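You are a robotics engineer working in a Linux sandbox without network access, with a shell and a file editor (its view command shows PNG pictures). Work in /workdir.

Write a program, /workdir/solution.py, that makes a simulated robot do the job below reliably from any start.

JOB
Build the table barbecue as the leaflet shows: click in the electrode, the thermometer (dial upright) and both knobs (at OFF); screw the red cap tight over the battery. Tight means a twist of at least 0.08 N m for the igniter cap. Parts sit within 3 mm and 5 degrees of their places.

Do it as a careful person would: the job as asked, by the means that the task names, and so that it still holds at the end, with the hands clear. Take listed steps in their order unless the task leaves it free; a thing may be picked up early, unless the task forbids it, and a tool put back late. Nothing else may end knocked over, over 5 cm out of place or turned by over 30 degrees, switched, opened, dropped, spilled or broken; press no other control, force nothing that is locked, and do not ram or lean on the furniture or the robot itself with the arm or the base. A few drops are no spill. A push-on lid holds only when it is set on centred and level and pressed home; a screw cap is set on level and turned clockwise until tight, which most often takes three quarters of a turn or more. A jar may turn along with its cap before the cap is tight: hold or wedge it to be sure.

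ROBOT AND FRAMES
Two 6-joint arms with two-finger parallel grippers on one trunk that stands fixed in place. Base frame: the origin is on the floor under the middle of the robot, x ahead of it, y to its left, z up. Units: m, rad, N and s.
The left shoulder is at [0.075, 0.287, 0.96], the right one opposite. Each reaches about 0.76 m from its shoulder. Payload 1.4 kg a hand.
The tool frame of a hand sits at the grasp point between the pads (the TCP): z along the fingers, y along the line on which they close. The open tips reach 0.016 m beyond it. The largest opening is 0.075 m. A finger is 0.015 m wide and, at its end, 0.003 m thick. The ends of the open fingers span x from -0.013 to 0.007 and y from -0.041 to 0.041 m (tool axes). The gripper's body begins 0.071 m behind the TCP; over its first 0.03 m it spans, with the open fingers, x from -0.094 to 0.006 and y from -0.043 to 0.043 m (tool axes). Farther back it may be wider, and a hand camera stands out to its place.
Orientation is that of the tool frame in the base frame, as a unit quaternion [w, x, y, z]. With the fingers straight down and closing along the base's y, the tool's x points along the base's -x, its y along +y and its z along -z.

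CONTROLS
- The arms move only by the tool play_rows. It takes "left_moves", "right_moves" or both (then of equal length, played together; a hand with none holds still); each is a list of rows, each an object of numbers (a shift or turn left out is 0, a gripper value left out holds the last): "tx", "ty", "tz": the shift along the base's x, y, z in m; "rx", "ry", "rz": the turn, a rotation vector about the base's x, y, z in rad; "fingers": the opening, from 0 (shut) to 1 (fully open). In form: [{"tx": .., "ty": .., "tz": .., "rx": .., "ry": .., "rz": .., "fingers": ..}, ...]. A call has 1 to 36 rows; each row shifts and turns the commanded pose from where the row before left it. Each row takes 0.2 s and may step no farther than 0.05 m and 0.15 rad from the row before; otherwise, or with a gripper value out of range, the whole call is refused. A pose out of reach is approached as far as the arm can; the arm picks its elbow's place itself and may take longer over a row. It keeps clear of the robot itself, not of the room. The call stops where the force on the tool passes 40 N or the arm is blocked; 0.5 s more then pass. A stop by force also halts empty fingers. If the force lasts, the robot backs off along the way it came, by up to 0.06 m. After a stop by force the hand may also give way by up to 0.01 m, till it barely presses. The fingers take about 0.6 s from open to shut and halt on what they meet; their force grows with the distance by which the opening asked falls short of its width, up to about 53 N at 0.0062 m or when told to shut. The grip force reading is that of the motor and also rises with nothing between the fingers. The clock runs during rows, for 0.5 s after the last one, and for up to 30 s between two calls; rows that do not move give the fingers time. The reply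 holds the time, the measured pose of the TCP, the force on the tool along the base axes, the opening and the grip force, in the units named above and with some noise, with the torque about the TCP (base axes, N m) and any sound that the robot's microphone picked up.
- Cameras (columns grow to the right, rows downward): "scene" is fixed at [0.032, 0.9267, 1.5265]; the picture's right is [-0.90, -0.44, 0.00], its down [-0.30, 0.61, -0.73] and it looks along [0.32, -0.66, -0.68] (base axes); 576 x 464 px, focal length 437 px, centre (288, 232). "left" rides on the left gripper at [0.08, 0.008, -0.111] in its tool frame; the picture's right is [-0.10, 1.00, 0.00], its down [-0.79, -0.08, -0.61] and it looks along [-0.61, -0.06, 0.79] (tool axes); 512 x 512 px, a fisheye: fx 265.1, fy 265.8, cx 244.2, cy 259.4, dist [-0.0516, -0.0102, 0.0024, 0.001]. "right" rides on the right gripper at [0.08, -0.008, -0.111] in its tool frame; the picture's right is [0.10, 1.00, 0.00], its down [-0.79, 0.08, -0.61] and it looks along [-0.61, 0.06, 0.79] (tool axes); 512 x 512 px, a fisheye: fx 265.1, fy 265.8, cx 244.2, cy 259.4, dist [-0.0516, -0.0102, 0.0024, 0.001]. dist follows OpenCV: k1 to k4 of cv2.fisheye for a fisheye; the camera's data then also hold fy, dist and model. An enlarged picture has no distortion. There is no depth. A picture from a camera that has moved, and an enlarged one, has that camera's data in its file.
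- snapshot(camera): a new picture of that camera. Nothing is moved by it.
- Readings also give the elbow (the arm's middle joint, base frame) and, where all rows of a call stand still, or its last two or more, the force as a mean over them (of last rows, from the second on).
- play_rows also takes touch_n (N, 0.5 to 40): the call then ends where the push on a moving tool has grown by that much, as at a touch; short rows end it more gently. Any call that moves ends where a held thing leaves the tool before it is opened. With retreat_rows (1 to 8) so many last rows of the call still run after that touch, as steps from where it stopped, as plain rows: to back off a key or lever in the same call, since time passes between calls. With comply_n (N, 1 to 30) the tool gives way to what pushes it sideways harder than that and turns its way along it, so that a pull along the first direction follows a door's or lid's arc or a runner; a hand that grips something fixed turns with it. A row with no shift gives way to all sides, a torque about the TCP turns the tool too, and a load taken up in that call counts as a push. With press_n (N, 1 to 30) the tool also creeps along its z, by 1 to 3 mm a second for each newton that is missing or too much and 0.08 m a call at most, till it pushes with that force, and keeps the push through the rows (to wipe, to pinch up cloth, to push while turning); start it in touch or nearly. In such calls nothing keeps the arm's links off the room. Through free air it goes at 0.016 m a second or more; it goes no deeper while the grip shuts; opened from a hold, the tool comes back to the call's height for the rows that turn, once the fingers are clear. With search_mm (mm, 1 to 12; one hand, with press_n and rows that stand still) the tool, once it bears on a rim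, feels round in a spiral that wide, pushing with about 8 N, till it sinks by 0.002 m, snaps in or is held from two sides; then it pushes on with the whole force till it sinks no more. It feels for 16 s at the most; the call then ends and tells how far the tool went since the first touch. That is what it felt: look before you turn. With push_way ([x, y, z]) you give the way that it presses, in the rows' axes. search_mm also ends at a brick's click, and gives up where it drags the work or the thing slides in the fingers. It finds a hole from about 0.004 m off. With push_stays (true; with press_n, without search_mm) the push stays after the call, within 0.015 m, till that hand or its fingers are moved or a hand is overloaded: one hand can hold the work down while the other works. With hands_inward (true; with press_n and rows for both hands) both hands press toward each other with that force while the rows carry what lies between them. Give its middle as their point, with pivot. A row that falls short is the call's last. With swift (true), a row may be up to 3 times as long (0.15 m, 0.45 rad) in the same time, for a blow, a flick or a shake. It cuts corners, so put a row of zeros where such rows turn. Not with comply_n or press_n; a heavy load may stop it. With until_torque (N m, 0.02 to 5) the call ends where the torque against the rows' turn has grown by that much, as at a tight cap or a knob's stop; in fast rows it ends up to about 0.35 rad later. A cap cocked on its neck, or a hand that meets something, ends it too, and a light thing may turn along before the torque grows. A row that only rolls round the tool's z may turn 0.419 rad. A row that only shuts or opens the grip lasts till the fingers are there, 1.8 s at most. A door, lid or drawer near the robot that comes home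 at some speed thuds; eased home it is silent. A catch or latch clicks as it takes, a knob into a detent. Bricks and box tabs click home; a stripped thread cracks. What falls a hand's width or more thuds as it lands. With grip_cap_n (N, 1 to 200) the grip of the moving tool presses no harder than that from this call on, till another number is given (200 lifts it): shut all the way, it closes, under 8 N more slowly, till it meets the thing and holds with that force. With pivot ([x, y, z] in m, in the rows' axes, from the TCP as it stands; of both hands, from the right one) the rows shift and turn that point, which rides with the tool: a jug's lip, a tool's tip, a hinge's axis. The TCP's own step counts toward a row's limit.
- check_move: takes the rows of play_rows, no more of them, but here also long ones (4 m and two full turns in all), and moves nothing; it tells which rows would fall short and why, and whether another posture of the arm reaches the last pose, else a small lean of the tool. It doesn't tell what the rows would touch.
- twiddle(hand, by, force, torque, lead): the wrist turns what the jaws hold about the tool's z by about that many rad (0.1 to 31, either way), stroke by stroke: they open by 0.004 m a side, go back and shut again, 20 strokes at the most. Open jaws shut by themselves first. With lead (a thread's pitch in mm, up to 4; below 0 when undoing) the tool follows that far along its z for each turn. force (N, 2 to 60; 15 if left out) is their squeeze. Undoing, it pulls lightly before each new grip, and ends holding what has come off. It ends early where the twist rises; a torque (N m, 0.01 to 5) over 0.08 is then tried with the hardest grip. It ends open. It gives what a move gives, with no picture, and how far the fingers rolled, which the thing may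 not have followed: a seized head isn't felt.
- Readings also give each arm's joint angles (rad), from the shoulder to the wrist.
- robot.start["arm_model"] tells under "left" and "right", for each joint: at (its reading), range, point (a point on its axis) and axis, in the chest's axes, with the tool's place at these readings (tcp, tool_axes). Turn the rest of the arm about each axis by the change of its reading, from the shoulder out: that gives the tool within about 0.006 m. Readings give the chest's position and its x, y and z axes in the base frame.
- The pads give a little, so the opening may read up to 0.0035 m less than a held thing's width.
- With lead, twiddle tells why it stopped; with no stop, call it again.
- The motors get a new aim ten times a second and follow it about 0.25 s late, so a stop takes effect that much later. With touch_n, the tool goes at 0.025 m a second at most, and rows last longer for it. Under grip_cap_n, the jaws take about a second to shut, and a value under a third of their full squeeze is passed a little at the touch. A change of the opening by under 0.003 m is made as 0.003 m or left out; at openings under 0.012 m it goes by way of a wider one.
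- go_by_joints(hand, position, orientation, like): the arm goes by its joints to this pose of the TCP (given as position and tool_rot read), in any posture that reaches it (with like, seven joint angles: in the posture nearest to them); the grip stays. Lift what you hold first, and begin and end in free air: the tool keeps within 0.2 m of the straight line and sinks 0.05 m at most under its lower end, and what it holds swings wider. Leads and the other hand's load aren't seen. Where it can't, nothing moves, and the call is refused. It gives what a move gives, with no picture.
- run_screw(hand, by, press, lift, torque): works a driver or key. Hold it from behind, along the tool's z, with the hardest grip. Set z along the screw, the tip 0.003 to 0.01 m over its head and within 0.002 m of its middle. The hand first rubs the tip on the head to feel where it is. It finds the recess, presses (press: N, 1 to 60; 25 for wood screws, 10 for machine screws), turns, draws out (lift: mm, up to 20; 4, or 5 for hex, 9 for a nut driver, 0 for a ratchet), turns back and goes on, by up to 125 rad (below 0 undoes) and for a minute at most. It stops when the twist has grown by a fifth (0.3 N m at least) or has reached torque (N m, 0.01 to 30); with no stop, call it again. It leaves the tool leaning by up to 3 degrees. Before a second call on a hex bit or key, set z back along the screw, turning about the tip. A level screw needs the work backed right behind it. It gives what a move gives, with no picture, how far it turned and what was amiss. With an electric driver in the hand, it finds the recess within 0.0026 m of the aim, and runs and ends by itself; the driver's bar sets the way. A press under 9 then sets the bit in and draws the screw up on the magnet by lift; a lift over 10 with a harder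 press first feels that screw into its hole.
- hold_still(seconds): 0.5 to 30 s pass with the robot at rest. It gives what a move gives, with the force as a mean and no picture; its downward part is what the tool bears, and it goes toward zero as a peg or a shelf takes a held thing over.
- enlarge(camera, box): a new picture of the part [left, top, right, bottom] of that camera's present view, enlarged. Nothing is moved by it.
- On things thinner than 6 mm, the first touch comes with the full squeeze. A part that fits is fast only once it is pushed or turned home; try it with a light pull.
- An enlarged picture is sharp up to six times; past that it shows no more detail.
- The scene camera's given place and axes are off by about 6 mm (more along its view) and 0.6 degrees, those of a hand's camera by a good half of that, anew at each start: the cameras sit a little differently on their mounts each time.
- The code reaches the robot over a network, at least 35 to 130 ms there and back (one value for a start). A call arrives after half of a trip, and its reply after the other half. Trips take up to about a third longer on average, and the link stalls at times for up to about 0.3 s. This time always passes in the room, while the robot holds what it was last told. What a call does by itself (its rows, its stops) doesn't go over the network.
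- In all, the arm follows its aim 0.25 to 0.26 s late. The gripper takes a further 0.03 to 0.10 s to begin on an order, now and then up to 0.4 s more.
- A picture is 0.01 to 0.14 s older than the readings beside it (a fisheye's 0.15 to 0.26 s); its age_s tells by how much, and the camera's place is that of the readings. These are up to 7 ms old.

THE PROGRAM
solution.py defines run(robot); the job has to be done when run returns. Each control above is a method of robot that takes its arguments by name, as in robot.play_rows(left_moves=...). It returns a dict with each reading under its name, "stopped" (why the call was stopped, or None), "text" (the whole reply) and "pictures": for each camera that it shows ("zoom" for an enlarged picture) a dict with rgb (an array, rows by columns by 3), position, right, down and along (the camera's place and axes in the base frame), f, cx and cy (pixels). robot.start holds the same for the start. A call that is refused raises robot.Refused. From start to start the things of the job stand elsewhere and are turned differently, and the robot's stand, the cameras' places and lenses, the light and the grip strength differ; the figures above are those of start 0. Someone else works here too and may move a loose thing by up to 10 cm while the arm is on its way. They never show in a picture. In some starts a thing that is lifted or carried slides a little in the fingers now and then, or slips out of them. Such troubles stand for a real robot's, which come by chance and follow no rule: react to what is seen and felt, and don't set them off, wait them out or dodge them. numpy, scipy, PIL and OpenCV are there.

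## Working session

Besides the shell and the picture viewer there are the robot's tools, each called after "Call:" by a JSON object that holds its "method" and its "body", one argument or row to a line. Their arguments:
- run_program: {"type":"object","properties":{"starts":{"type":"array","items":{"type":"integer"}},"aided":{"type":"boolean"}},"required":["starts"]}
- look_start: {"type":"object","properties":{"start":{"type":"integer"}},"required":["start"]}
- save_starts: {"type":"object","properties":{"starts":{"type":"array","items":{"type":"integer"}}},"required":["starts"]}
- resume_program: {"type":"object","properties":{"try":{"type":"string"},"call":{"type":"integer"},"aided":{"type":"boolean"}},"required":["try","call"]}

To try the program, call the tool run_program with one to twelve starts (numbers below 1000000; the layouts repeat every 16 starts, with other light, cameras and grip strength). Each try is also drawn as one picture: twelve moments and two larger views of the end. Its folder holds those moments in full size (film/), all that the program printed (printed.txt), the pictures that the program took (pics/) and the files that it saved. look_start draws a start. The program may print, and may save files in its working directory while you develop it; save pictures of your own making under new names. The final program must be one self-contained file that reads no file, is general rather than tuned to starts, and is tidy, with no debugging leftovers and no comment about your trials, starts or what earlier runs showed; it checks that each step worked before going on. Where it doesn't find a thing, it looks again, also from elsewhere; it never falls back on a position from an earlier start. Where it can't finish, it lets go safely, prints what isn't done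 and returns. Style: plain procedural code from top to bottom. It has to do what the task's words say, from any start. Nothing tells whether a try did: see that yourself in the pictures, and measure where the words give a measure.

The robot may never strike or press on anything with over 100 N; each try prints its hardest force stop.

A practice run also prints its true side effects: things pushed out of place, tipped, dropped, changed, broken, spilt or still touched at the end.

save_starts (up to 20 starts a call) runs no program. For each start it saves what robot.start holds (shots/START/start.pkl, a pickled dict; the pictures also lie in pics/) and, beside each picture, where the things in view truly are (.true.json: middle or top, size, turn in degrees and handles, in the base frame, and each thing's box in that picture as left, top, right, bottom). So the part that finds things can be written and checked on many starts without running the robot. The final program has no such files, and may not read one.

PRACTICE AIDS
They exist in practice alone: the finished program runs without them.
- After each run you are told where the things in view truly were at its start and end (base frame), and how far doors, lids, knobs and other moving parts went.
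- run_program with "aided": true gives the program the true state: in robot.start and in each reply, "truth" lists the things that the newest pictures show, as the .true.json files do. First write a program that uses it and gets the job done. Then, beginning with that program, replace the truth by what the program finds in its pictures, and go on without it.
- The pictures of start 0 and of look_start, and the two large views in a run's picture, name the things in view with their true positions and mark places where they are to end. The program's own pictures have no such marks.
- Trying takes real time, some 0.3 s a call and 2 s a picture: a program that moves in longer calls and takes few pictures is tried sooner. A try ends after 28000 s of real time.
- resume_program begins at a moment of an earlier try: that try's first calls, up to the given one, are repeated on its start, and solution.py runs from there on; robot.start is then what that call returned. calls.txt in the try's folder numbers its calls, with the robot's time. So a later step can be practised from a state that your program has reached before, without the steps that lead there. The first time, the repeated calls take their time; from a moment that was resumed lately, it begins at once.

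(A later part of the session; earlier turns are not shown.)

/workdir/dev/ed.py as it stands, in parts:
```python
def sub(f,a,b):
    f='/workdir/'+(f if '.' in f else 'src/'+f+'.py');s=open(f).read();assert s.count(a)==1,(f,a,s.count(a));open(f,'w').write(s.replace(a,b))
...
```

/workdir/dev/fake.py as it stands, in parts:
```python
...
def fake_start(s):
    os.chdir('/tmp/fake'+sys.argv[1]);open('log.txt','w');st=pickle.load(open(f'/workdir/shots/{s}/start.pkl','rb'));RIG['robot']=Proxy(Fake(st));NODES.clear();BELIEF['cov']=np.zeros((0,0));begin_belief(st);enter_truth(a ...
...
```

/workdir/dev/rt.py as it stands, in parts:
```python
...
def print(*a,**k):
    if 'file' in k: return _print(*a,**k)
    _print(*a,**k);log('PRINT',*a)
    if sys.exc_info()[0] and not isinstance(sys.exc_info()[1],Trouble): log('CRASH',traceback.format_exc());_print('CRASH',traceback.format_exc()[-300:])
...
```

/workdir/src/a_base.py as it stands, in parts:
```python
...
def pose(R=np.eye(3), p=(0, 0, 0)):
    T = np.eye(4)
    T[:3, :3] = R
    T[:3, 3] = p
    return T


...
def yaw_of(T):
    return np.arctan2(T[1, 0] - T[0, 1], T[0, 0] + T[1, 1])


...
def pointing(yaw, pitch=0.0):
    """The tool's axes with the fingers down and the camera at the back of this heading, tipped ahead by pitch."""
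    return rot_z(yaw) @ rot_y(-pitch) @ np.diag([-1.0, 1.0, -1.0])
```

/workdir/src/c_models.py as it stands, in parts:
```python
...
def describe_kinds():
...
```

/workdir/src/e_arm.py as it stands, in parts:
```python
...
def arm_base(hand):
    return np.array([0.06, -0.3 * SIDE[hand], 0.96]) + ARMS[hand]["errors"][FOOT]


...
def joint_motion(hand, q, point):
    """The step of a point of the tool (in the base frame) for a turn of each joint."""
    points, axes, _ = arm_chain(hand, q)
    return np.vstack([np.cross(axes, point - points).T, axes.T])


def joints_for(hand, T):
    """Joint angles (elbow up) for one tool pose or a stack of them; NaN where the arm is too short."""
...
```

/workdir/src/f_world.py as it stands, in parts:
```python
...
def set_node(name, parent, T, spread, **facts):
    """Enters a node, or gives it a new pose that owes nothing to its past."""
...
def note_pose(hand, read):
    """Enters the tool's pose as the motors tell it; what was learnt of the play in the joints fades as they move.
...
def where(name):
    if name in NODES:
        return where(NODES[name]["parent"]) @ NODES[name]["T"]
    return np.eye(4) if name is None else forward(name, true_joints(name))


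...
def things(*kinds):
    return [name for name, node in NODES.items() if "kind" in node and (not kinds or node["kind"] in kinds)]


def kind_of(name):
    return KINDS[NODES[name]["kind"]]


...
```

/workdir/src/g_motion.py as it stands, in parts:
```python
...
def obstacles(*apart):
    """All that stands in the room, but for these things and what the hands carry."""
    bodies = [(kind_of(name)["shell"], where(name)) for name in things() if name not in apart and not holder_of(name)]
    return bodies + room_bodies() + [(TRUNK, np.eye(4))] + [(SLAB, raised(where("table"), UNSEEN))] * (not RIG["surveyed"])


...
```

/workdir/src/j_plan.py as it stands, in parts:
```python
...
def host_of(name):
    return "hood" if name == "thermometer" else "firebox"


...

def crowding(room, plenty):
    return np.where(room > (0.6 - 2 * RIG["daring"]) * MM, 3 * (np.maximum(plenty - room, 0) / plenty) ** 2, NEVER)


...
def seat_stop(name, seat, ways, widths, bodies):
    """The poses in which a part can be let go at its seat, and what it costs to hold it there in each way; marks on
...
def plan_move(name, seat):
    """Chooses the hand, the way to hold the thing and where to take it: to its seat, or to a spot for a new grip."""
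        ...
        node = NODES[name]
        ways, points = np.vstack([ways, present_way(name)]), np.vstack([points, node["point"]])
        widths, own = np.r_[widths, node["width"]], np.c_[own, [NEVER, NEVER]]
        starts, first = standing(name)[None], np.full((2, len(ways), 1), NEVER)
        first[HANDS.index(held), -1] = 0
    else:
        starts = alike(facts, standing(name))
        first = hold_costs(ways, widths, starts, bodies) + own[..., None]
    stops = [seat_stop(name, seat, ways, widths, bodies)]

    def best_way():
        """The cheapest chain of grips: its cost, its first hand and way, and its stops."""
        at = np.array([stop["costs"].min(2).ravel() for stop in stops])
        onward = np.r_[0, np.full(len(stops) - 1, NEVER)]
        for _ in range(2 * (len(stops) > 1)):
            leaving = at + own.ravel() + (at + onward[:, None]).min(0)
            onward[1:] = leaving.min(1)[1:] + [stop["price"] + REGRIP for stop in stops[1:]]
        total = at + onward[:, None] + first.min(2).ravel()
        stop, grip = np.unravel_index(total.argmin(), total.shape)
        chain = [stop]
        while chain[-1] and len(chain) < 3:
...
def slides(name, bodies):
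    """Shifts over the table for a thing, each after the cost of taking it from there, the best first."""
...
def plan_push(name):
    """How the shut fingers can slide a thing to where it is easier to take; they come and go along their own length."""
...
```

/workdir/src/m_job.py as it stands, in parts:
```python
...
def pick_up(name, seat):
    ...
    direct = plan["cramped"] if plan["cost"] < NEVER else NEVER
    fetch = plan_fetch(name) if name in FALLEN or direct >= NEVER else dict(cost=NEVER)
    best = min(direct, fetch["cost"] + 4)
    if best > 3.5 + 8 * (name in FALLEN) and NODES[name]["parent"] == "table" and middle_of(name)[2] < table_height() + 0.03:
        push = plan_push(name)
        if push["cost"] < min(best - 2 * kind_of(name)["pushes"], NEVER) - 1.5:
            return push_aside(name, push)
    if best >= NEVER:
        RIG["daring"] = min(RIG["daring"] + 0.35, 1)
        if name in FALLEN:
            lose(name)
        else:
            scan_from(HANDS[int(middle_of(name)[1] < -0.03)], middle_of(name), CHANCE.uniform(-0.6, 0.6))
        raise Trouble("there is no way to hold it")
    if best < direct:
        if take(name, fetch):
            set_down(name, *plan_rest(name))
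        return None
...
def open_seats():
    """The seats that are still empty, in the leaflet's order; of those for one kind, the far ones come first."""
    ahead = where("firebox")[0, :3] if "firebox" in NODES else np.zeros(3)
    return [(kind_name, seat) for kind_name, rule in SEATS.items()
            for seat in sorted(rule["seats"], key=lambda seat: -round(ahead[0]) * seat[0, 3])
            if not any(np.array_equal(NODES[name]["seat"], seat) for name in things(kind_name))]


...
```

```bash
cd /workdir; cat > dev/t101.py <<'E'
import sys
sys.argv=[sys.argv[0],'x']+sys.argv[1:]
__name__='x'
exec(open('/workdir/dev/fake.py').read())
describe_kinds()
for s in (4,14):
 for q4 in (6,4,0,-4,-6,-7,-9):
  for d in (0,.5,1):
    for a in ARMS.values(): a['errors'][:]=0
    fake_start(s);RIG['daring']=d
    for h,a in ARMS.items():
        z=np.r_[0,0,0,q4,0,0]*DEG;ah=arm_base(h)+(.32,0,-.06);a['errors'][FOOT]=-joint_motion(h,joints_for(h,pose(pointing(0),ah)),ah)[:3]@z;a['errors'][ZEROS]=z;note_pose(h,a['read'])
    out=[]
    while open_seats():
        k,seat=open_seats()[0]
        n=[n for n in things(k) if NODES[n]['seat'] is None][0]
        f=kind_of(n)
        c=seat_stop(n,seat,f['tools'],f['widths'],obstacles(n))['costs']
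        if c.min()>2.5: out.append(f"{k[:3]} {c.min():.1f}")
        set_node(n,host_of(n),seat,SEATED,seat=seat)
    print(s,q4,d,np.round(ARMS['left']['errors'][FOOT]*1000),' '.join(out),flush=True)
print(where('firebox')[:3,3])
E
OMP_NUM_THREADS=1 timeout 500 python dev/t101.py 2>&1 | cut -c1-220; for r in 049 050 051 052 053; do python dev/t99.py $r 2>&1 | cut -c1-150 | grep -i foot; done
```

```text
4 6 0 [25.  0. -5.] 
4 6 0.5 [25.  0. -5.] 
4 6 1 [25.  0. -5.] 
4 4 0 [17.  0. -3.] 
4 4 0.5 [17.  0. -3.] 
4 4 1 [17.  0. -3.] 
4 0 0 [0. 0. 0.] ten 2.6
4 0 0.5 [0. 0. 0.] ten 2.6
4 0 1 [0. 0. 0.] ten 2.6
4 -4 0 [-17.   0.   3.] bur 3.9 ten 4.0 kno 3.1
4 -4 0.5 [-17.   0.   3.] bur 3.9 ten 4.0
4 -4 1 [-17.   0.   3.] bur 3.9 ten 4.0
4 -6 0 [-25.   0.   5.] bur 1000.0 ten 5.1 kno 3.8 cap 1000.0
4 -6 0.5 [-25.   0.   5.] bur 5.1 ten 5.1 kno 3.8 cap 1000.0
4 -6 1 [-25.   0.   5.] bur 5.1 ten 5.1 kno 3.8 cap 1000.0
4 -7 0 [-29.   0.   5.] bur 1000.0 ten 1000.0 kno 4.3 cap 1000.0
4 -7 0.5 [-29.   0.   5.] bur 1000.0 ten 1000.0 kno 4.3 cap 1000.0
4 -7 1 [-29.   0.   5.] bur 1000.0 ten 7.0 kno 4.3 cap 1000.0
4 -9 0 [-38.   0.   7.] bur 1000.0 ten 1000.0 gra 1000.0 kno 17.2 cap 1000.0
4 -9 0.5 [-38.   0.   7.] bur 1000.0 ten 1000.0 gra 1000.0 kno 17.2 cap 1000.0
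4 -9 1 [-38.   0.   7.] bur 1000.0 ten 1000.0 gra 2.6 kno 17.2 cap 1000.0
14 6 0 [25.  0. -5.] ten 2.5
14 6 0.5 [25.  0. -5.] ten 2.5
14 6 1 [25.  0. -5.] ten 2.5
14 4 0 [17.  0. -3.] ten 2.5
14 4 0.5 [17.  0. -3.] ten 2.5
14 4 1 [17.  0. -3.] ten 2.5
14 0 0 [0. 0. 0.] bur 3.2 ten 3.6
14 0 0.5 [0. 0. 0.] bur 3.2 ten 3.6
14 0 1 [0. 0. 0.] bur 3.2 ten 3.6
14 -4 0 [-17.   0.   3.] 
14 -4 0.5 [-17.   0.   3.] 
14 -4 1 [-17.   0.   3.] 
14 -6 0 [-25.   0.   5.] 
14 -6 0.5 [-25.   0.   5.] 
14 -6 1 [-25.   0.   5.] 
14 -7 0 [-29.   0.   5.] ten 2.6
14 -7 0.5 [-29.   0.   5.] ten 2.6
14 -7 1 [-29.   0.   5.] ten 2.6
14 -9 0 [-38.   0.   7.] bur 3.5 ten 3.4
14 -9 0.5 [-38.   0.   7.] bur 3.5 ten 3.4
14 -9 1 [-38.   0.   7.] bur 3.5 ten 3.4
[0.5 0.2 0.7]
```

```bash
cd /workdir; python dev/t99.py 053 2>&1 | cut -c1-200 | head -20; cat dev/t99.py; cat src/f_world.py | sed -n 1,229p
```

```text
053_start82 [ 1.3  4.6 -0.2] [-14.3  -6.    3.3] min phys q3 [39, 43] nan 0 n>5mm 0 4/0@581r(74>43) 0/0@1443r(111>114) 0/0@1442r(114>111) 0/0@1440l(61>105)
053_start83 [-12.7  -1.9   0.5] [-33.1   3.9   8.1] min phys q3 [45, 54] nan 0 n>5mm 6 49/0@538r(33>119) 21/0@1348l(34>114) 10/0@54r(67>44) 8/0@290r(60>40)
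053_start84 [ 5.3  0.3 -3.3] [-7.7  3.6  3.4] min phys q3 [29, 45] nan 0 n>5mm 0 3/0@355r(36>77) 0/0@363r(49>104) 0/0@1576r(111>114) 0/0@1575r(114>110)
053_start96 [-1.1 -3.5  0.4] [-29.   -3.6   1.6] min phys q3 [35, 49] nan 0 n>5mm 0 2/0@943r(39>51) 2/0@927r(40>42) 0/0@928r(43>45) 0/0@1449r(108>111)
# slew-limited joint offsets that stand for the foot's shift: predicted stray of the true tool in each call
import sys
exec(open('/workdir/dev/rt.py').read())
describe_kinds();log=lambda *a:0
def offs(h,T):
    F=ARMS[h]['errors'][FOOT];q=joints_for(h,shift(*F)@T);q=q+joint_errors(h,np.nan_to_num(q))[0];S=forward(h,q);return q,joints_for(h,shift(*F)@S)
for run in sorted(glob.glob(f'/workdir/runs/{sys.argv[1]}*')):
    if not os.path.exists(run+'/rec.pkl') or not os.path.exists(run+'/st'): continue
    rec=pickle.load(open(run+'/rec.pkl','rb'));put_back(pickle.load(open(max(glob.glob(run+'/st/*.pkl'),key=os.path.getmtime),'rb')))
    prev=None;out=[];low={h:9 for h in HANDS};nan=0
    for c,n,k,r in rec:
        if n!='play_rows': continue
        h='left' if 'left_moves' in k else 'right';rows=k[h+'_moves']
        if prev:
            w,x,y,z=prev[h+'_tool_rot'];T=pose(Rotation.from_quat([x,y,z,w]).as_matrix(),prev[h+'_position']);q,p=offs(h,T);d=p-q;worst=0;q30=q[2]
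            if np.isnan(p).any(): nan+=1
            elif len(rows)>3:
                for row in rows+[{}]*1:
                    T=nudge(T,np.array([row.get(a,0) for a in('tx','ty','tz','rx','ry','rz')]));q,p=offs(h,T)
                    if np.isnan(p).any(): break
                    low[h]=min(low[h],p[2]);d=d+np.clip(p-q-d,-.02,.02);e=norm(forward(h,q+d)[:3,3]-forward(h,p)[:3,3]);worst=max(worst,e)
                out.append((worst/MM,e/MM,c,h[0],q30/DEG,q[2]/DEG))
        prev=r
    out.sort(reverse=True);print(run[14:],*[ARMS[h]['errors'][FOOT]/MM for h in HANDS],'min phys q3',[round(low[h]/DEG) for h in HANDS],'nan',nan,'n>5mm',sum(o[0]>5 for o in out),' '.join('%.0f/%.0f@%d%s(%.0f>%.0f)'%o for o in out[:4]))
# ---------------------------------------------------------------- what is believed: one Kalman filter over all frames
#
# Every node has a parent, a pose T in it and six places in the filter. An arm has eighteen: the zero error of each
# joint, the sag of three of them under the arm's weight, the present play in each, and the shift of its foot.

NODES = {}
BELIEF = {"cov": np.zeros((0, 0))}
ZERO_ERROR = np.array([0.5, 0.45, 0.6, 3.3, 1.7, 3.6]) * DEG
PLAY = np.array([0.07, 0.1, 0.12, 0.15, 0.15, 0.2]) * DEG
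BACKLASH = np.array([0.07, 0.06, 0.01, 0.02, 0.03, 0.02]) * DEG
GIVE = np.array([0.25, 0.05, 0, 0.1, 0, 0]) * DEG


def new_places(sigmas):
    old = len(BELIEF["cov"])
    BELIEF["cov"] = np.pad(BELIEF["cov"], (0, len(sigmas)))
    BELIEF["cov"][old:, old:] = np.diag(np.square(sigmas))
    return np.arange(old, old + len(sigmas))


def doubt(across, height, tilt, turn):
    """The spread of a pose, from mm and degrees."""
    return np.diag([across * MM, across * MM, height * MM, tilt * DEG, tilt * DEG, turn * DEG])


def set_node(name, parent, T, spread, **facts):
    """Enters a node, or gives it a new pose that owes nothing to its past."""
    node = NODES.setdefault(name, {})
    if "places" not in node:
        node["places"] = new_places(np.zeros(6))
    node.update(parent=parent, T=T, **facts)
    places = node["places"]
    BELIEF["cov"][places] = 0
    BELIEF["cov"][:, places] = 0
    loosen(name, spread)


def loosen(name, spread):
    places = NODES[name]["places"]
    BELIEF["cov"][np.ix_(places, places)] += spread @ spread.T


def note_pose(hand, read):
    """Enters the tool's pose as the motors tell it; what was learnt of the play in the joints fades as they move.

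    A link trails its motor by the backlash, and gives a little to the torque on it."""
    arm = ARMS[hand]
    q = joints_for(hand, shift(*arm["errors"][FOOT]) @ read)
    if np.isnan(q).any():
        q = arm["encoders"]
    moved = abs(q - arm.get("q", q))
    kept = np.exp(-moved.max() / 0.25 - moved / 0.08)
    play = arm["places"][SLOP]
    arm["errors"][SLOP] *= kept
    BELIEF["cov"][play] *= kept[:, None]
    BELIEF["cov"][:, play] *= kept
    BELIEF["cov"][play, play] += PLAY ** 2 * (1 - kept ** 2)
    arm["flank"] = np.clip(arm["flank"] + (q - arm.get("q", q)) / (0.1 * DEG), -1, 1)
    arm["twists"] = np.r_[arm["force"], arm["torque"]] @ joint_motion(hand, q, read[:3, 3])
    arm.update(q=q, lag=GIVE * arm["twists"] - BACKLASH * arm["flank"])


def note_readings(reply):
    for hand in HANDS:
        w, x, y, z = reply[hand + "_tool_rot"]
        ARMS[hand].update(read=pose(Rotation.from_quat([x, y, z, w]).as_matrix(), reply[hand + "_position"]),
                          encoders=np.delete(reply[hand + "_joint angles"], 2), gap=reply[hand + "_finger_gap"],
                          force=np.array(reply.get(hand + "_mean force", reply[hand + "_force"])),
                          torque=np.array(reply[hand + "_wrist_torque"]), squeeze=reply[hand + "_gripper_force"])
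        note_pose(hand, ARMS[hand]["read"])


def joint_errors(hand, q):
    """True less read joint angles at this posture, and their dependence on the arm's places in the filter."""
    points, axes, T = arm_chain(hand, q)
    weights = np.array([points[2], points[3], carry(T, [-0.04, 0, -0.13])])
    levers = np.cross(weights[None] - points[1:4, None], -UP) @ axes[1]
    sag = (levers * np.triu(np.ones((3, 3)))) @ [12, 10, 10] - [5, 4, 0]
    share = np.hstack([np.eye(6), np.eye(6)[:, 1:4] * sag, np.eye(6), np.zeros((6, 3))])
    return share @ ARMS[hand]["errors"] + ARMS[hand]["lag"], share


def true_joints(hand):
    return ARMS[hand]["q"] + joint_errors(hand, ARMS[hand]["q"])[0]


def lever(offset):
    """Carries a step over to a point that lies this far off."""
    L = np.eye(6)
    L[:3, 3:] = -skew(offset)
    return L


def both(R):
    return np.kron(np.eye(2), R)


def trace(name):
    """A node's pose in the base frame, and how it steps with each place of the filter."""
    J = np.zeros((6, len(BELIEF["cov"])))
    if name is None:
        return np.eye(4), J
    if name in ARMS:
        arm = ARMS[name]
        error, share = joint_errors(name, arm["q"])
        T = forward(name, arm["q"] + error)
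        J[:, arm["places"]] = joint_motion(name, arm["q"] + error, T[:3, 3]) @ share
        J[:3, arm["places"][FOOT]] = np.eye(3)
        return T, J
    node = NODES[name]
    P, J = trace(node["parent"])
    T = P @ node["T"]
    J = lever(T[:3, 3] - P[:3, 3]) @ J
    J[:, node["places"]] += both(P[:3, :3])
    return T, J


def where(name):
    if name in NODES:
        return where(NODES[name]["parent"]) @ NODES[name]["T"]
    return np.eye(4) if name is None else forward(name, true_joints(name))


def relative(name, base):
    """The pose of a node in the base frame, and how it steps against another node."""
    (T, J), (B, K) = trace(name), trace(base)
    return T, J - lever(T[:3, 3] - B[:3, 3]) @ K


def reparent(name, parent):
    node = NODES[name]
    T, H = relative(name, parent)
    back = inverse(where(parent))
    A = np.eye(len(BELIEF["cov"]))
    A[node["places"]] = both(back[:3, :3]) @ H
    BELIEF["cov"] = A @ BELIEF["cov"] @ A.T
    node.update(parent=parent, T=back @ T)


def root_of(cov):
    values, vectors = np.linalg.eigh(cov + np.eye(6) * 1e-12)
    return vectors * np.sqrt(np.maximum(values, 1e-12))


def apply_change(change):
    for node in NODES.values():
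        node["T"] = nudge(node["T"], change[node["places"]])
    for arm in ARMS.values():
        arm["errors"] += change[arm["places"]]


def absorb(name, base, found, info, pull=np.zeros(6)):
    """Takes in that a node stands at the pose found, if base stands where it is believed to, with this information."""
    P, before = BELIEF["cov"], where(base)
    total = np.zeros(len(P))
    for _ in range(3):
        T, H = relative(name, base)
        moved = where(base) @ inverse(before)
        turn = both(moved[:3, :3])
        now = turn @ info @ turn.T
        gain = P @ H.T @ np.linalg.inv(np.eye(6) + now @ H @ P @ H.T)
        change = gain @ (turn @ pull + now @ (step_to(T, moved @ found) + H @ total)) - total
        apply_change(change)
        total += change
    P = P - gain @ now @ H @ P
    BELIEF["cov"] = (P + P.T) / 2


def spread_against(name, base):
    H = relative(name, base)[1]
    return root_of(H @ BELIEF["cov"] @ H.T)


def take_fit(name, base, result, floor=doubt(0.2, 0.2, 0.15, 0.15)):
    """Absorbs a fit, but trusts it no further than the mesh is true."""
    damp = np.linalg.inv(np.eye(6) + result["info"] @ floor @ floor.T)
    absorb(name, base, result["T"], damp @ result["info"], damp @ result["pull"])


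def camera_pose(lens):
    axes = np.array([lens["right"], lens["down"], lens["along"]]).T
    return pose(Rotation.from_matrix(axes).as_matrix(), lens["position"])


def begin_belief(start):
    """Straight ahead of its shoulder a tool stands about where it is read, however far the joints are off."""
    for arm in ARMS.values():
        arm["places"] = new_places(np.r_[ZERO_ERROR, [0.1 * DEG] * 3, PLAY, [2.5 * MM] * 3])
    note_readings(start)
    for hand, arm in ARMS.items():
        ahead = arm_base(hand) + (0.32, 0, -0.06)
        motion = joint_motion(hand, joints_for(hand, pose(pointing(0), ahead)), ahead)
        A = np.eye(len(BELIEF["cov"]))
        A[np.ix_(arm["places"][FOOT], arm["places"][ZEROS])] = -motion[:3]
        BELIEF["cov"] = A @ BELIEF["cov"] @ A.T
        lens = start["pictures"][hand]
        arm.update(mount=inverse(arm["read"]) @ camera_pose(lens), lens=lens)
        set_node(hand + " camera", hand, arm["mount"], doubt(3.5, 3.5, 0.35, 0.35))
    set_node("table", None, shift(0, 0, 0.74), doubt(0, 5, 0, 0))


def things(*kinds):
    return [name for name, node in NODES.items() if "kind" in node and (not kinds or node["kind"] in kinds)]


def kind_of(name):
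    return KINDS[NODES[name]["kind"]]


def is_long(name):
    return bool(kind_of(name)["shell"]["high"][1] > 0.03)


def holder_of(name):
    return NODES[name]["parent"] if NODES[name]["parent"] in HANDS else None


def load_of(hand):
    return next((name for name in things() if holder_of(name) == hand), None)


def middle_of(name, T=None):
    return carry(where(name) if T is None else T, (kind_of(name)["shell"]["low"] + kind_of(name)["shell"]["high"]) / 2)


def table_height():
    return NODES["table"]["T"][2, 3]
```

```bash
cd /workdir; for r in 046 047 049 050 051 052 053; do python dev/t99.py $r 2>&1 | cut -d m -f1 | cut -c1-70; done; grep -n "def grips" -A32 src/c_models.py | head -60; grep -n '"cap"\|"burner"\|"tent"' src/c_models.py
```

```text
046_start52 [ 4.5 -2.1  1.8] [-3.1  1.2  0.1] 
046_start53 [-0.2  0.3  0.6] [ 5.4 -0.7 -1.5] 
047_start55 [-13.4  -2.4   0.1] [1.  4.2 3. ] 
047_start56 [ 0.7  5.9 -1.2] [10.5 -1.1 -0.4] 
049_start57 [5.1 5.1 0.1] [-6.7  6.6 -3.5] 
049_start61 [-3.7  8.7  2.2] [-10.2   6.3   0.7] 
049_start62 [ 3.3  3.2 -0.3] [-8.5  0.  -0. ] 
049_start63 [ 2.8  1.5 -0.8] [ 9.7  2.3 -1.5] 
050_start64 [-1.3 -3.5  0.5] [-28.1  -3.9   7.1] 
050_start65 [14.1  2.1 -5. ] [2.1 0.6 0.6] 
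050_start66 [ 0.9  2.9 -0.5] [-11.6  -9.6   3.7] 
050_start67 [-13.2  -4.6  -2.1] [-35.3   1.8   9.1] 
051_start60 [-2.5 -1.9 -1.7] [-19.8   4.1   2.7] 
051_start70 [ 6.9 -0.3 -0.3] [-21.1   1.    3. ] 
051_start71 [-14.2   2.1   1. ] [-2.2  6.5 -0.7] 
051_start72 [2.1 3.3 1.2] [12.4 -3.9  1.7] 
052_start73 [ 5.3  3.3 -3.3] [-8.7  5.6  0.9] 
052_start79 [ 1.5 -0.2  0.6] [ 9.  -1.3  0.7] 
052_start80 [-2.1 -3.3 -0.4] [-27.8  -2.1   3.2] 
052_start81 [10.6 -1.4 -2.9] [ 3.9 -3.2  0.6] 
053_start82 [ 1.3  4.6 -0.2] [-14.3  -6.    3.3] 
053_start83 [-12.7  -1.9   0.5] [-33.1   3.9   8.1] 
053_start84 [ 5.3  0.3 -3.3] [-7.7  3.6  3.4] 
053_start96 [-1.1 -3.5  0.4] [-29.   -3.6   1.6] 
171:def grips(points, yaws, pitches, overlap, width, tilt=0, roll=0, price=0):
172-    """Ways to hold a thing by these points as it lies tilted by tilt; the fingertips pass the point by overlap."""
173-    ways = []
174-    for pitch in pitches:
175-        pad = pad_middle(pitch * DEG, overlap)
176-        for (point, extra), yaw in itertools.product(points, yaws):
177-            R = rot_y(-tilt * DEG) @ rot_x(roll * DEG) @ pointing(yaw * DEG, pitch * DEG)
178-            point = np.array(point) * MM
179-            ways.append((pose(R, point - R @ pad), point, width * MM, price + extra + (pitch / 50) ** 2))
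180-    return ways
181-
182-
183-def kind(pieces, turns=1, rests=(np.eye(4),)):
184-    """turns is the order of its symmetry about z; rests are the poses in which it can lie on the table."""
185-    return dict(mesh=solid(pieces[0]), shell=shell(pieces[1]), turns=turns, rests=rests, echoes=[])
186-
187-
188-def part(pieces, turns, ways, slack, squeeze, rests=(np.eye(4),)):
189-    """A thing to be handled: the ways to hold it, how much wider the fingers open, and their force."""
190-    facts = kind(pieces, turns, rests)
191-    tools, points, widths, costs = map(np.array, zip(*ways))
192-    return dict(facts, tools=tools, points=points, widths=widths, costs=costs, slack=slack * MM, squeeze=squeeze,
193-                shunned=np.zeros((2, len(costs))), pushes=0)
194-
195-
196-def lying(tilt, height, middle=0):
197-    return raised(pose(rot_y(tilt * DEG)), height * MM) @ shift(0, 0, -middle * MM)
198-
199-
200-def along(reach, height, price, count=5):
201-    return [((0, y, height), price * (y / reach) ** 2) for y in np.linspace(-reach, reach, count)]
202-
203-
208:           "cap": [([((0, 0, 12), 0)], None, 30, 7), ([((0, 0, 12), 1)], 2, 24, 7)],
212:           "burner": [(along(22, 4.8, 0.6), 0, 19.8, 3.6), (along(22, 10.6, 0.6), 2, 21.2, 5)],
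213:           "tent": [(along(60, 5, 1.5), 0, 50, 3.5), ([((0, y, 2.5), 1) for y in range(-60, 61, 30)], 0, 50, 2)]}
245:    KINDS["tent"]["echoes"] = [shift(0, y * MM, 0) for y in (-18, -9, 9, 18)]
```

```bash
cd /workdir; cat src/l_turn.py; cat src/k_handle.py
```

```text
# ---------------------------------------------------------------- turning what stands in its seat

THREAD = 2 * MM
TIGHT = 0.13


def orbit(name, tool, angles):
    """The poses of a tool when it has gone round the upright axis of a thing by these angles."""
    point = where(name)[:3, 3]
    return np.array([shift(*point) @ spin(a) @ shift(*-point) @ tool for a in angles])


def free_turn(name, hand, tool, wanted):
    """How much of a turn round the thing the arm has room for, starting from this pose."""
    angles = np.linspace(0, wanted, 2 + int(abs(wanted) / 0.05))
    tools = orbit(name, tool, angles)
    q = joints_for(hand, tools)
    dots = hand_at(ARMS[hand]["gap"] + 0.004)["shell"]["dots"]
    reach = np.minimum(arm_room(hand, q) / 0.07, arm_room(hand, joints_for(hand, raised(tools, 0.035))) / 0.03)
    room = np.minimum(reach, clearance(carry(tools, dots), obstacles(name)) / 0.002)
    fine = (room >= min(room[0], 1)) & (clearance(forearm_points(hand, np.nan_to_num(q)), room_bodies()) > 0.01)
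    return angles[max(np.argmin(np.r_[fine, False]) - 1, 0)]


def go_round(name, hand, angle, sink=0.0, pace=0.7):
    shares = np.linspace(0, 1, 2 + int(abs(angle) / 0.03))
    tools = orbit(name, where(hand), angle * shares)
    tools[:, 2, 3] -= sink * shares
    if drive(hand, joints_for(hand, tools), pace, 2):
        raise Trouble("the hand was stopped while it turned")


def reach_back(name, hand, grip, angle):
    """Opens, goes back round the thing and lines up on it again; grip is the tool's pose in the thing's frame."""
    set_fingers(hand, NODES[name]["width"] + 0.012)
    go_round(name, hand, free_turn(name, hand, where(hand), angle))
    for _ in range(2):
        observe(host_of(name), picture(hand))
        aim = where(name) @ grip
        aim = orbit(name, aim, [yaw_of(where(hand) @ inverse(aim))])[0]
        if home_in(hand, aim, inverse(grip)[None, :3, 3], MM, 2 * DEG, 9 * DEG, 3):
            break


def screw_tight(name, seat):
    """Turns the cap clockwise, stroke by stroke, till it resists with more than the twist that the leaflet asks for."""
    hand, arm = holder_of(name), ARMS[holder_of(name)]
    grip = pose(pointing(0), (0, 0, 0.024))
    set_node(name, "firebox", raised(seat, 0.003), doubt(0.3, 1, 0.5, 0), wander=doubt(0.3, 1, 0.5, 0))
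    readings = []
    for stroke in range(36):
        room = -free_turn(name, hand, where(hand), -2.1 if stroke else -1.05)
        steps = int(np.ceil(room / 0.45))
        for step in range(steps):
            go_round(name, hand, -room / steps, THREAD * room / steps / (2 * np.pi))
            readings.append(arm["torque"][2])
            if len(readings) > 6 and np.median(readings[-3:]) > np.percentile(readings, 30) + TIGHT:
                return
        reach_back(name, hand, grip, 2.1)
        set_fingers(hand, 0, 30)
        if abs(arm["gap"] - NODES[name]["width"]) > 4 * MM:
            raise Trouble("the fingers missed it")
    raise Trouble("it does not get tight")


def turn_wanted(name, seat):
    """How far a round part has to be turned; the cap always goes on clockwise."""
    return -2.0 if name == "cap" else -yaw_of(inverse(where(host_of(name)) @ seat) @ where(name))


def plan_turn(name, seat):
    """The grip on a round part in its seat from which it can be turned farthest the way it has to go."""
    facts, wanted = kind_of(name), turn_wanted(name, seat)
    standing = spin(yaw_of(inverse(where(host_of(name)) @ seat) @ where(name)))
    costs = seat_stop(name, seat @ standing, facts["tools"], facts["widths"], obstacles(name))["costs"]
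    steps = np.arange(2 + int(abs(wanted) / (2 * np.pi) * ROUND))
    worst = np.maximum.accumulate([np.roll(costs, -k if wanted > 0 else k, 2) for k in steps])
    short = steps[-1] - steps
    total = (worst + (facts["costs"] + facts["shunned"])[..., None]).T + 0.5 * short + REGRIP * (short > 0) + 30 * (steps == 0)
    start, way, side, _ = np.unravel_index(total.argmin(), total.shape)
    return dict(hand=HANDS[side], tool=spin(2 * np.pi * start / ROUND) @ facts["tools"][way], point=facts["points"][way],
                width=facts["widths"][way], way=way, cost=total.min())


def set_upright(name, seat):
    """Turns a knob or the thermometer in its seat as far as this grip allows, and tells whether its marks came right."""
    hand = holder_of(name)
    for turn in range(7):
        if not find_marks(name, hand):
            raise Trouble("its marks are not to be seen")
        wanted = turn_wanted(name, seat)
        room = free_turn(name, hand, where(hand), wanted)
        if abs(wanted) >= 1.5 * DEG and abs(room) >= min(0.5 * abs(wanted), 0.1):
            go_round(name, hand, room)
        elif tilt_of(where(name)) > 3 * DEG and turn < 4:
            square_up(name, seat)
        else:
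            break
    return abs(turn_wanted(name, seat)) < 2.5 * DEG


# ---------------------------------------------------------------- taking and laying down

SEATED = doubt(1, 1, 1, 1)


def look_at(name, hand):
    """A wide picture for the surroundings and the thing; whether it is where it is believed to be."""
    lens = picture(hand)
    take_bearings(lens)
    return observe(name, lens)


def look_closely(name, hand):
    return observe(name, picture(hand, corners_of(name)))


def opening_for(name, plan):
    """The widest opening, up to the usual one, that the neighbours leave room for."""
    tools, bodies = (where(name) @ plan["tool"])[None], obstacles(name)
    gaps = plan["width"] + np.linspace(kind_of(name)["slack"], 7 * MM, 4)
    return gaps[np.argmin([hand_crowding(tools, gap, bodies)[0] + 0.15 * k for k, gap in enumerate(gaps)])]


def way_up(name, T):
    """The way out for open fingers: plumb, unless the jaws slant."""
    return unit(UP - T[2, 1] * T[:3, 1]) if name in FALLEN or abs(T[2, 1]) > 0.3 and not holder_of(name) else UP


def way_out(hand, T, lift, gap, name):
    """Two poses that lead from T into the open: a little up, then up and aside if there is more room that way."""
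    dots, bodies, up = hand_at(gap)["shell"]["dots"], obstacles(name), way_up(name, T)
    if holder_of(name):
        dots = np.vstack([dots, carry(NODES[name]["T"], kind_of(name)["shell"]["dots"][::2])])
    first = shift(*up * min(lift, 0.02 if holder_of(name) else 0.012)) @ T
    asides = [(0, 0)] + [(r * np.cos(a), r * np.sin(a)) for r in (0.008, 0.018) for a in np.arange(8) * np.pi / 4]
    ends = np.array([shift(x, y, lift) @ shift(*0.03 * up * (1, 1, 0)) @ T for x, y in asides])
    room = np.minimum(clearance(carry(ends, dots), bodies, 0.012), clearance(carry((first + ends) / 2, dots), bodies, 0.012))
    reach = np.minimum(arm_room(hand, joints_for(hand, ends)), 0.1)
    return first, ends[np.argmax(room + 0.2 * reach - 0.25 * norm(np.array(asides)))]


def confirm(name, hand):
    """Looks at a thing and at its neighbours."""
    lens = picture(hand)
    take_bearings(lens)
    if not any([observe(name, lens), look_closely(name, hand)]):
        lose(name)
        raise Trouble("it is not where it was")
    check_places(lens, name, "firebox")


def look_over(name, hand):
    travel(hand, view_of(hand, middle_of(name), distances=(0.24, 0.3)))
    confirm(name, hand)


def check_ends(name, lens, lead):
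    """The electrode's two ends, and the cup's top and bottom, can only be told apart from close by."""
    flip = shift(0, 0, 0.024 if name == "electrode" else 0.0226) @ pose(rot_x(np.pi))
    kept, flipped = (sight(name, lens, where(name) @ T, doubt(2, 1, 0.3, 3), 3, 1)["score"] for T in (np.eye(4), flip))
    if flipped > kept + lead:
        NODES[name]["T"] = NODES[name]["T"] @ flip
        loosen(name, NODES[name]["wander"])
        if name == "cup":
            FALLEN.add(name)
        raise Trouble("it lies the other way round")


def grasp(name, plan):
    """Shuts the fingers on a thing; gives up, and says so, where a closer look shows that the plan does not suit."""
    hand, gap = plan["hand"], opening_for(name, plan)
    pad = carry(inverse(plan["tool"]), plan["point"])[None]

    def approach():
        T = standing(name) @ plan["tool"]
        return (T,) + way_out(hand, T, lift_at(where(name)), gap, name)

    def cost():
        costs = hold_costs(plan["tool"][None], np.array([plan["width"]]), standing(name)[None], obstacles(name))
        return costs[HANDS.index(hand), 0, 0]

    planned = cost()
    travel(hand, approach()[2], gap=gap)
    for first in (True, False):
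        confirm(name, hand)
        if LOST or cost() > planned + 2.5:
            return False
        home_in(hand, approach()[2], pad, 2.5 * MM, tries=3)
        glide(hand, approach()[1], 0.2, wait=2)
        lens = picture(hand, corners_of(name))
        if observe(name, lens) is not False or not first:
            break
        glide(hand, approach()[2], 0.2, wait=2)
    if name == "electrode" or name == "cup" and times_lost(name) and tilt_of(where(name)) < 1:
        check_ends(name, lens, 0.04 if name == "electrode" else 0.22)
    T, low, _ = approach()
    home_in(hand, low, pad, 1.2 * MM, 3 * DEG, 2 * DEG, 3)
    if norm(offset_to(hand, low, pad)[:2]) > 6 * MM:
        raise Trouble("something is in the hand's way")
    lower(hand, T, pad, 0.004, way_up(name, T))
    if offset_to(hand, T, pad)[2] < -6 * MM:
        raise Trouble("the hand does not get down to it")
    set_fingers(hand, 0, kind_of(name)["squeeze"])
    if abs(ARMS[hand]["gap"] - plan["width"]) > 5 * MM:
        loosen(name, NODES[name]["wander"])
        raise Trouble("the fingers missed it")
    note_grip(name, hand, plan)
    return True


def take(name, plan):
    hand = plan["hand"]
    if not grasp(name, plan):
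        return False
    for T in way_out(hand, where(hand), lift_at(where(name)), ARMS[hand]["gap"], name):
        glide(hand, T, 0.25, wait=2)
    check_load(name, picture(hand, corners_of(name)))
    return True


def find_marks(name, hand):
    """Turns what is believed of a round thing about its axis to where its marks are seen, and tells whether they are."""
    node, lens = NODES[name], picture(hand, corners_of(name))
    observe(name, lens)
    turn = turn_to_marks(name, lens, where(name))
    if turn is None:
        return False
    node["T"] = node["T"] @ turn
    if holder_of(name):
        node["point"] = carry(inverse(turn), node["point"])
    loosen(name, np.r_[0, 0, 0, node["T"][:3, 2] * 2 * DEG][:, None])
    observe(name, lens)
    return True


def note_grip(name, hand, plan):
    """The jaws centre and square what they hold; it can still slide and turn between the pads."""
    T = inverse(where(hand)) @ where(name)
    point = carry(T, plan["point"]) * (1, 0, 1)
    R = rot(np.cross(T[:3, :3] @ plan["tool"][:3, 1], (0, 1, 0))) @ T[:3, :3]
    T = pose(R, point - R @ plan["point"])
    arm = lever(T[:3, 3] - point)
    NODES[name]["origin"] = [("table", NODES[name]["T"], 1.0)] * (NODES[name]["parent"] == "table" and name not in FALLEN)
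    FALLEN.discard(name)
    set_node(name, hand, T, arm @ np.diag([MM, 0.5 * MM, MM, 1.5 * DEG, 2 * DEG, 1.5 * DEG]), point=plan["point"], seat=None,
             astray=False, width=plan["width"], wander=arm @ np.diag([2 * MM, 0.3 * MM, 2 * MM, DEG, 4 * DEG, DEG]))
    set_grip_camera(name, hand)


def check_load(name, lens):
    """Looks at the held thing; if it is in plain view but not as it was held, it is sought in all the ways that it can
    swing or roll between the pads. A faint fit as it was held stands unless another is clearly better."""
    hand, node = holder_of(name), NODES[name]
    if observe(name, lens) is not False:
        return
    if share_in_view(name, lens) < 0.65 * share_in_view(name, lens, [(hand_at(ARMS[hand]["gap"])["mesh"], where(hand))]):
        return
    axes = [np.eye(3)[1]] + [node["T"][:3, k] for k, kind_name in enumerate(("hood", "burner")) if node["kind"] == kind_name]
    pivot, spread = carry(node["T"], node["point"]), 1.5 * both(where(hand)[:3, :3]) @ node["wander"]
    swings = [where(hand) @ pose(rot(a * axis), pivot) @ shift(*-pivot) @ node["T"]
              for axis in axes for a in np.arange(-56, 57, 8) * DEG]
    best = max((sight(name, lens, T, spread, 1) for T in swings), key=lambda result: result["score"] * min(result["count"], 80))
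    if max(best["score"] - 0.15, 0.33) < sight(name, lens, where(name), 0.2 * spread, 1)["score"]:
        return
    if best["score"] < (0.33 if name == "hood" else 0.38):
        node["astray"] = True
        raise Trouble("it has shifted in the fingers")
    set_node(name, hand, inverse(where(hand)) @ best["T"], node["wander"])
    take_fit(name, camera_on(name, lens), best, mesh_error(name, camera_on(name, lens)))


def let_go(name, hand, host, slack):
    if holder_of(name):
        reparent(name, host)
    set_fingers(hand, NODES[name]["width"] + slack)
    loosen(name, SEATED)
    NODES[name]["wander"] = 2 * SEATED
    for T in way_out(hand, where(hand), lift_at(where(name)), ARMS[hand]["gap"], name):
        glide(hand, T, 0.15, wait=2)


def tool_for(name, host, seat, height):
    """The tool's pose that holds the thing this high over a seat in the host's frame."""
    return raised(where(host) @ seat, height) @ inverse(NODES[name]["T"])


def set_down(name, host, seat):
    """Stands the held thing on a flat place; if it is let go askew, or not as it was believed to be held, it has to be
    looked for again."""
    hand, astray, foot = holder_of(name), NODES[name]["astray"], NODES[name]["T"][None, :3, 3]
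    askew = min(abs(tilt_of(seat) - tilt_of(rest)) for rest in kind_of(name)["rests"]) > 2 * DEG
    BLOCKED.append((where(host) @ seat)[:3, 3])
    travel(hand, tool_for(name, host, seat, 0.03))
    BLOCKED.pop()
    lens = picture(hand)
    take_bearings(lens)
    if not astray:
        if not askew:
            check_load(name, lens)
        home_in(hand, tool_for(name, host, seat, 0.03), foot, 3 * MM, tries=2)
        glide(hand, tool_for(name, host, seat, 0.007), 0.2, wait=2)
    lower(hand, tool_for(name, host, seat, -0.002 if askew else -0.008), foot, 0.004 if astray else 0.002)
    if askew or astray:
        FALLEN.add(name)
        let_go(name, hand, host, 0.02)
        return lose(name, True)
    let_go(name, hand, host, 9 * MM)
    T = NODES[name]["T"]
    T = pose(rot(np.cross(T[:3, :3] @ seat[2, :3], UP)) @ T[:3, :3], (T[0, 3], T[1, 3], seat[2, 3]))
    set_node(name, host, T, doubt(3, 0.1, 0.1, 3), wander=WANDERS.get(name, ON_TABLE))
    confirm(name, hand)


def push_aside(name, push):
    hand, tip, back = push["hand"], np.array([(0, 0, 0.014)]), shift(0, 0, -0.04)
    kind_of(name)["pushes"] += 1
    look_over(name, hand)
    if LOST:
        return
    travel(hand, where(name) @ push["tools"][0] @ back, gap=0.0)
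    look_at(name, hand)
    start, end = where(name) @ push["tools"]
    home_in(hand, start @ back, tip, 2 * MM, tries=3)
    glide(hand, start @ shift(0, 0, -0.012), 0.2, wait=2)
    lower(hand, start @ shift(0, 0, 0.005 * push["pressed"]), tip, 0.004, -start[:3, 2])
    glide(hand, end, 0.08, wait=2, **dict(press_n=4, push_way=[0, 0, -1]) if push["pressed"] else {})
    set_node(name, "table", inverse(where("table")) @ shift(*push["move"]) @ where(name), doubt(4, 0.1, 0.1, 5))
    glide(hand, shift(*-4 * MM * unit(push["move"])) @ end @ back, 0.2, wait=2)
    look_over(name, hand)


# ---------------------------------------------------------------- putting in

PROBES = MM * np.array([(0, 0), (0, 0), (0, 1), (0, -1), (1.3, 0), (-1.3, 0), (2.5, 0), (-2.5, 0)])


def look_at_seat(name, seat, closely=True):
    """Looks at the held part and at what it goes into; tells whether that was in its place."""
    hand, host = holder_of(name), host_of(name)
    lens = picture(hand)
    seen = take_bearings(lens) if host == "firebox" else observe(host, lens)
    if closely and not is_long(name):
        lens = picture(hand, corners_of(name))
    check_load(name, lens)
    return seen


def line_up(name, seat, height, tolerance, lean):
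    """Looks and corrects in turn until the held part is over its seat."""
    hand, twist = holder_of(name), rule_of(name)["twist"]
    for turn in range(4):
        look_at_seat(name, seat, closely=turn == 0)
        aim, foot = tool_for(name, host_of(name), seat, height), NODES[name]["T"][None, :3, 3]
        swing, cost = norm(seat_error(name, seat)[3:5]), reach_costs(raised(aim, -height)[None], height)[HANDS.index(hand), 0]
        if swing > 3.5 * DEG and cost >= NEVER or swing > 8 * DEG and cost > REGRIP + 1:
            raise Trouble("it has swung too far in the fingers")
        if home_in(hand, aim, foot, tolerance * (1 + turn / 5), lean, twist, 3):
            return


def seat_error(name, seat):
    return step_to(seat, inverse(where(host_of(name))) @ where(name))


def come_to_gate(name, seat, lift):
    """Brings the held part from above, where it is best seen, through the narrow places to just over its seat."""
    hand, host, rule = holder_of(name), host_of(name), rule_of(name)
    line_up(name, seat, lift, 2 * MM, 1.2 * DEG)
    for height in rule["narrows"]:
        glide(hand, tool_for(name, host, seat, height), 0.2, wait=2)
        line_up(name, seat, height, MM, 2.5 * DEG)
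        lower(hand, tool_for(name, host, seat, rule["gate"] + MM), NODES[name]["T"][None, :3, 3], 0.004)
    if not len(rule["narrows"]):
        glide(hand, tool_for(name, host, seat, rule["gate"] + MM), 0.2, wait=2)


def feed_in(name, seat):
    """Lowers the held part into its seat. Where it comes to rest on a rim, it is lifted and tried a little aside;
    where a rim has held up one end, it is brought in anew, away from that end."""
    hand, host, rule = holder_of(name), host_of(name), rule_of(name)
    lift = max(lift_at(where(host) @ seat), rule["gate"] + 0.008)
    above = np.array([tool_for(name, host, seat, lift + extra) for extra in (0.03, 0.02, 0.01, 0)])
    travel(hand, above[np.argmin(reach_costs(above, 0)[HANDS.index(hand)] + np.arange(4))])
    if look_at_seat(name, seat, False) is False and host == "firebox":
        raise Trouble("the firebox is not where it was")
    glide(hand, tool_for(name, host, seat, lift), 0.2, wait=2)
    come_to_gate(name, seat, lift)
    RIG["heard"] = ""
    across, away = (inverse(where(host)) @ where(hand))[:2, 1], np.zeros(2)
    for ahead, aside in PROBES:
        tried = shift(*away + aside * across + ahead * across[::-1] * (1, -1), 0) @ seat
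        for leeway in (2.5 * MM, 3 * MM, 1.0):
            line_up(name, tried, rule["gate"], 0.65 * MM, 2.5 * DEG)
            foot = NODES[name]["T"][None, :3, 3]
            if lower(hand, tool_for(name, host, tried, 0 if rule["drop"] or name == "cap" else -4 * MM), foot, leeway=leeway):
                break
        look_at_seat(name, seat)
        height, lean = seat_error(name, seat)[2], np.cross(seat_error(name, seat)[3:], UP)[:2]
        tipped = norm(lean) > 4 * DEG and is_long(name)
        if height < rule["home"] and not tipped and norm(seat_error(name, seat)[:2]) < 5.5 * MM:
            return
        if tipped:
            away = np.clip(away + 1.2 * MM * unit(lean), -3 * MM, 3 * MM)
            glide(hand, lifted(hand, max(lift - height, 0)), 0.15, wait=2)
            come_to_gate(name, shift(*away, 0) @ seat, lift)
        elif height < rule["gate"] - 7 * MM:
            glide(hand, lifted(hand, rule["gate"] + 5 * MM - height), 0.1)
            glide(hand, tool_for(name, host, seat, rule["gate"] + MM), 0.1)
        else:
            shove(hand, foot, max(rule["gate"] - height, 3 * MM) * UP)
    raise Trouble("it does not go in")


def square_up(name, seat):
    """Stands the held part upright on the axis of its seat, as high and as turned as it is."""
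    error, host = seat_error(name, seat), host_of(name)
    upright = seat @ spin(yaw_of(inverse(where(host) @ seat) @ where(name)))
    home_in(holder_of(name), tool_for(name, host, upright, error[2] + MM), NODES[name]["T"][None, :3, 3], MM, 1.5 * DEG, 3 * DEG, 4)


def press_home(name, seat):
    """Presses till the part has been heard to click; it may have done so as it was lowered."""
    hand, force = holder_of(name), rule_of(name)["press"]
    for push in (force, 1.4 * force, 1.5 * force):
        if push > force:
            square_up(name, seat)
        play(hand, [{}] * 15, press_n=push, push_way=[0, 0, -1])
        play(hand, [{}] * 6, press_n=1, push_way=[0, 0, -1])
        if "snap" in RIG["heard"]:
            return
        look_at_seat(name, seat)
    if seat_error(name, seat)[2] > 1.5 * MM:
        raise Trouble("it does not click")
```

```bash
cd /workdir; cat > /tmp/e1.py <<'E'
exec(open('/workdir/dev/ed.py').read())
sub('j_plan','''    stops = [seat_stop(name, seat, ways, widths, bodies)]

    def best_way''','''    stops = [seat_stop(name, seat, ways, widths, bodies)]
    while stops[0]["costs"].min() >= NEVER and dare():
        stops = [seat_stop(name, seat, ways, widths, bodies)]

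    def best_way''')
sub('j_plan','''def crowding(room, plenty):''','''def dare():
    """Makes do with less room from now on, till the next part is seated; tells whether there was any left to give up."""
    before, RIG["daring"] = RIG["daring"], min(RIG["daring"] + 0.35, 1)
    return before < 1


def crowding(room, plenty):''')
sub('m_job','''        RIG["daring"] = min(RIG["daring"] + 0.35, 1)
''','''        dare()
''')
E
cat dev/ed.py; python /tmp/e1.py; (Q4=-7 OMP_NUM_THREADS=1 timeout 200 python dev/fake.py 2 tent > /tmp/f1.txt 2>&1 &  Q4=-7 OMP_NUM_THREADS=1 timeout 200 python dev/fake.py 3 tent > /tmp/f2.txt 2>&1; wait); cat /tmp/f1.txt /tmp/f2.txt; grep -E '^[0-9]+ +[0-9]+ [A-Z]' /tmp/fake2/log.txt | head -40 | cut -c1-150;  grep -E '^[0-9]+ +[0-9]+ [A-Z]' /tmp/fake3/log.txt | head -40 | cut -c1-150
```

```text
def sub(f,a,b):
    f='/workdir/'+(f if '.' in f else 'src/'+f+'.py');s=open(f).read();assert s.count(a)==1,(f,a,s.count(a));open(f,'w').write(s.replace(a,b))
def redef(f,name,text):
    """replace a top-level def by new text"""
    import re
    f='/workdir/'+(f if '.' in f else 'src/'+f+'.py');s=open(f).read();m=re.search(r'^def '+name+r'\(.*?(?=^\S|\Z)',s,re.S|re.M);assert m,name
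    tail='\n\n\n' if m.end()<len(s) else '\n\n\n'
    open(f,'w').write(s[:m.start()]+(text.strip('\n')+tail if text.strip() else '')+s[m.end():])
tent: there is no way to hold it
tent: there is no way to hold it
tent: there is no way to hold it
tent: there is no way to hold it
tent: there is no way to hold it
tent: there is no way to hold it
2  ten:l. ten:Pl.l. ten: ten: ten: ten: ten: ten: [] robot 164s real 10
3  ten:r.l. ten:r.l. ten:Pr.l. [] robot 264s real 11
```

```bash
cd /workdir; cat > dev/t102.py <<'E'
import sys
sys.argv=[sys.argv[0],'x']+sys.argv[1:]
__name__='x'
exec(open('/workdir/dev/fake.py').read())
describe_kinds()
s=int(sys.argv[2]);q4=float(sys.argv[3])
fake_start(s)
for h,a in ARMS.items():
    z=np.r_[0,0,0,q4,0,0]*DEG;ah=arm_base(h)+(.32,0,-.06);a['errors'][FOOT]=-joint_motion(h,joints_for(h,pose(pointing(0),ah)),ah)[:3]@z;a['errors'][ZEROS]=z;note_pose(h,a['read'])
for n in things(): print(n,np.round(where(n)[:3,3]*1000),round(yaw_of(where(n))/DEG))
for k in ('electrode','cup','burner'):
    for n,seat in zip(things(k),SEATS[k]['seats']): set_node(n,host_of(n),seat,SEATED,seat=seat)
for d in (0,1):
  RIG['daring']=d
  for n in things('tent'):
    p=plan_move(n,SEATS['tent']['seats'][0]);u=plan_push(n);print(d,n,round(p['cramped'],1),round(p['cost'],1),round(u['cost'],1),u.get('move'),[ (round(a,1),np.round(m*1000)) for a,m in slides(n,obstacles(n))[:3]])
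E
python dev/t102.py 2 -7; ls shots/2/pics
```

```text
firebox [536. 251. 740.] -89
stand [778. 259. 740.] 0
cup [368.  37. 740.] -109
burner 1 [ 564. -103.  740.] -78
burner 2 [ 664. -204.  740.] 100
tent 1 [588.  62. 740.] -97
tent 2 [562. -21. 740.] -90
tent 3 [ 749. -113.  740.] -100
grate 1 [401. 635. 740.] -86
grate 2 [405. 482. 740.] -90
battery [ 309. -209.  740.] -51
hood [595. 563. 740.] -90
electrode [461.  70. 746.] 39
knob 1 [360. -88. 740.] 151
knob 2 [ 367. -209.  740.] -19
cap [ 326. -154.  740.] -179
thermometer [433. -32. 776.] 0
0 tent 1 4.8 7.0 2.2 [-0. -0.  0.] [(np.float64(0.9), array([ -2., -15.,   0.])), (np.float64(4.0), array([25., -3.,  0.])), (np.float64(4.2), array([15., -2.,  0.]))]
0 tent 2 0.6 0.8 0.9 [ 0. -0.  0.] [(np.float64(0.8), array([-15.,   0.,   0.])), (np.float64(0.8), array([  0., -15.,   0.])), (np.float64(0.9), array([-25.,   0.,   0.]))]
0 tent 3 1000.0 1000.2 1000.0 None [(np.float64(3.3), array([-108.,   19.,    0.])), (np.float64(4.0), array([-84.,  15.,   0.])), (np.float64(6.1), array([-59.,  10.,   0.]))]
1 tent 1 3.1 3.3 2.7 [-0. -0.  0.] [(np.float64(0.9), array([ -2., -15.,   0.])), (np.float64(2.8), array([25., -3.,  0.])), (np.float64(2.9), array([15., -2.,  0.]))]
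1 tent 2 0.6 0.8 1.1 [ 0. -0.  0.] [(np.float64(0.8), array([-15.,   0.,   0.])), (np.float64(0.8), array([  0., -15.,   0.])), (np.float64(0.9), array([-25.,   0.,   0.]))]
1 tent 3 1000.0 1000.2 1000.0 None [(np.float64(3.2), array([-108.,   19.,    0.])), (np.float64(4.0), array([-84.,  15.,   0.])), (np.float64(5.7), array([-59.,  10.,   0.]))]
000_left.json
000_left.png
000_left.true.json
000_right.json
000_right.png
000_right.true.json
000_scene.json
000_scene.png
000_scene.true.json
```

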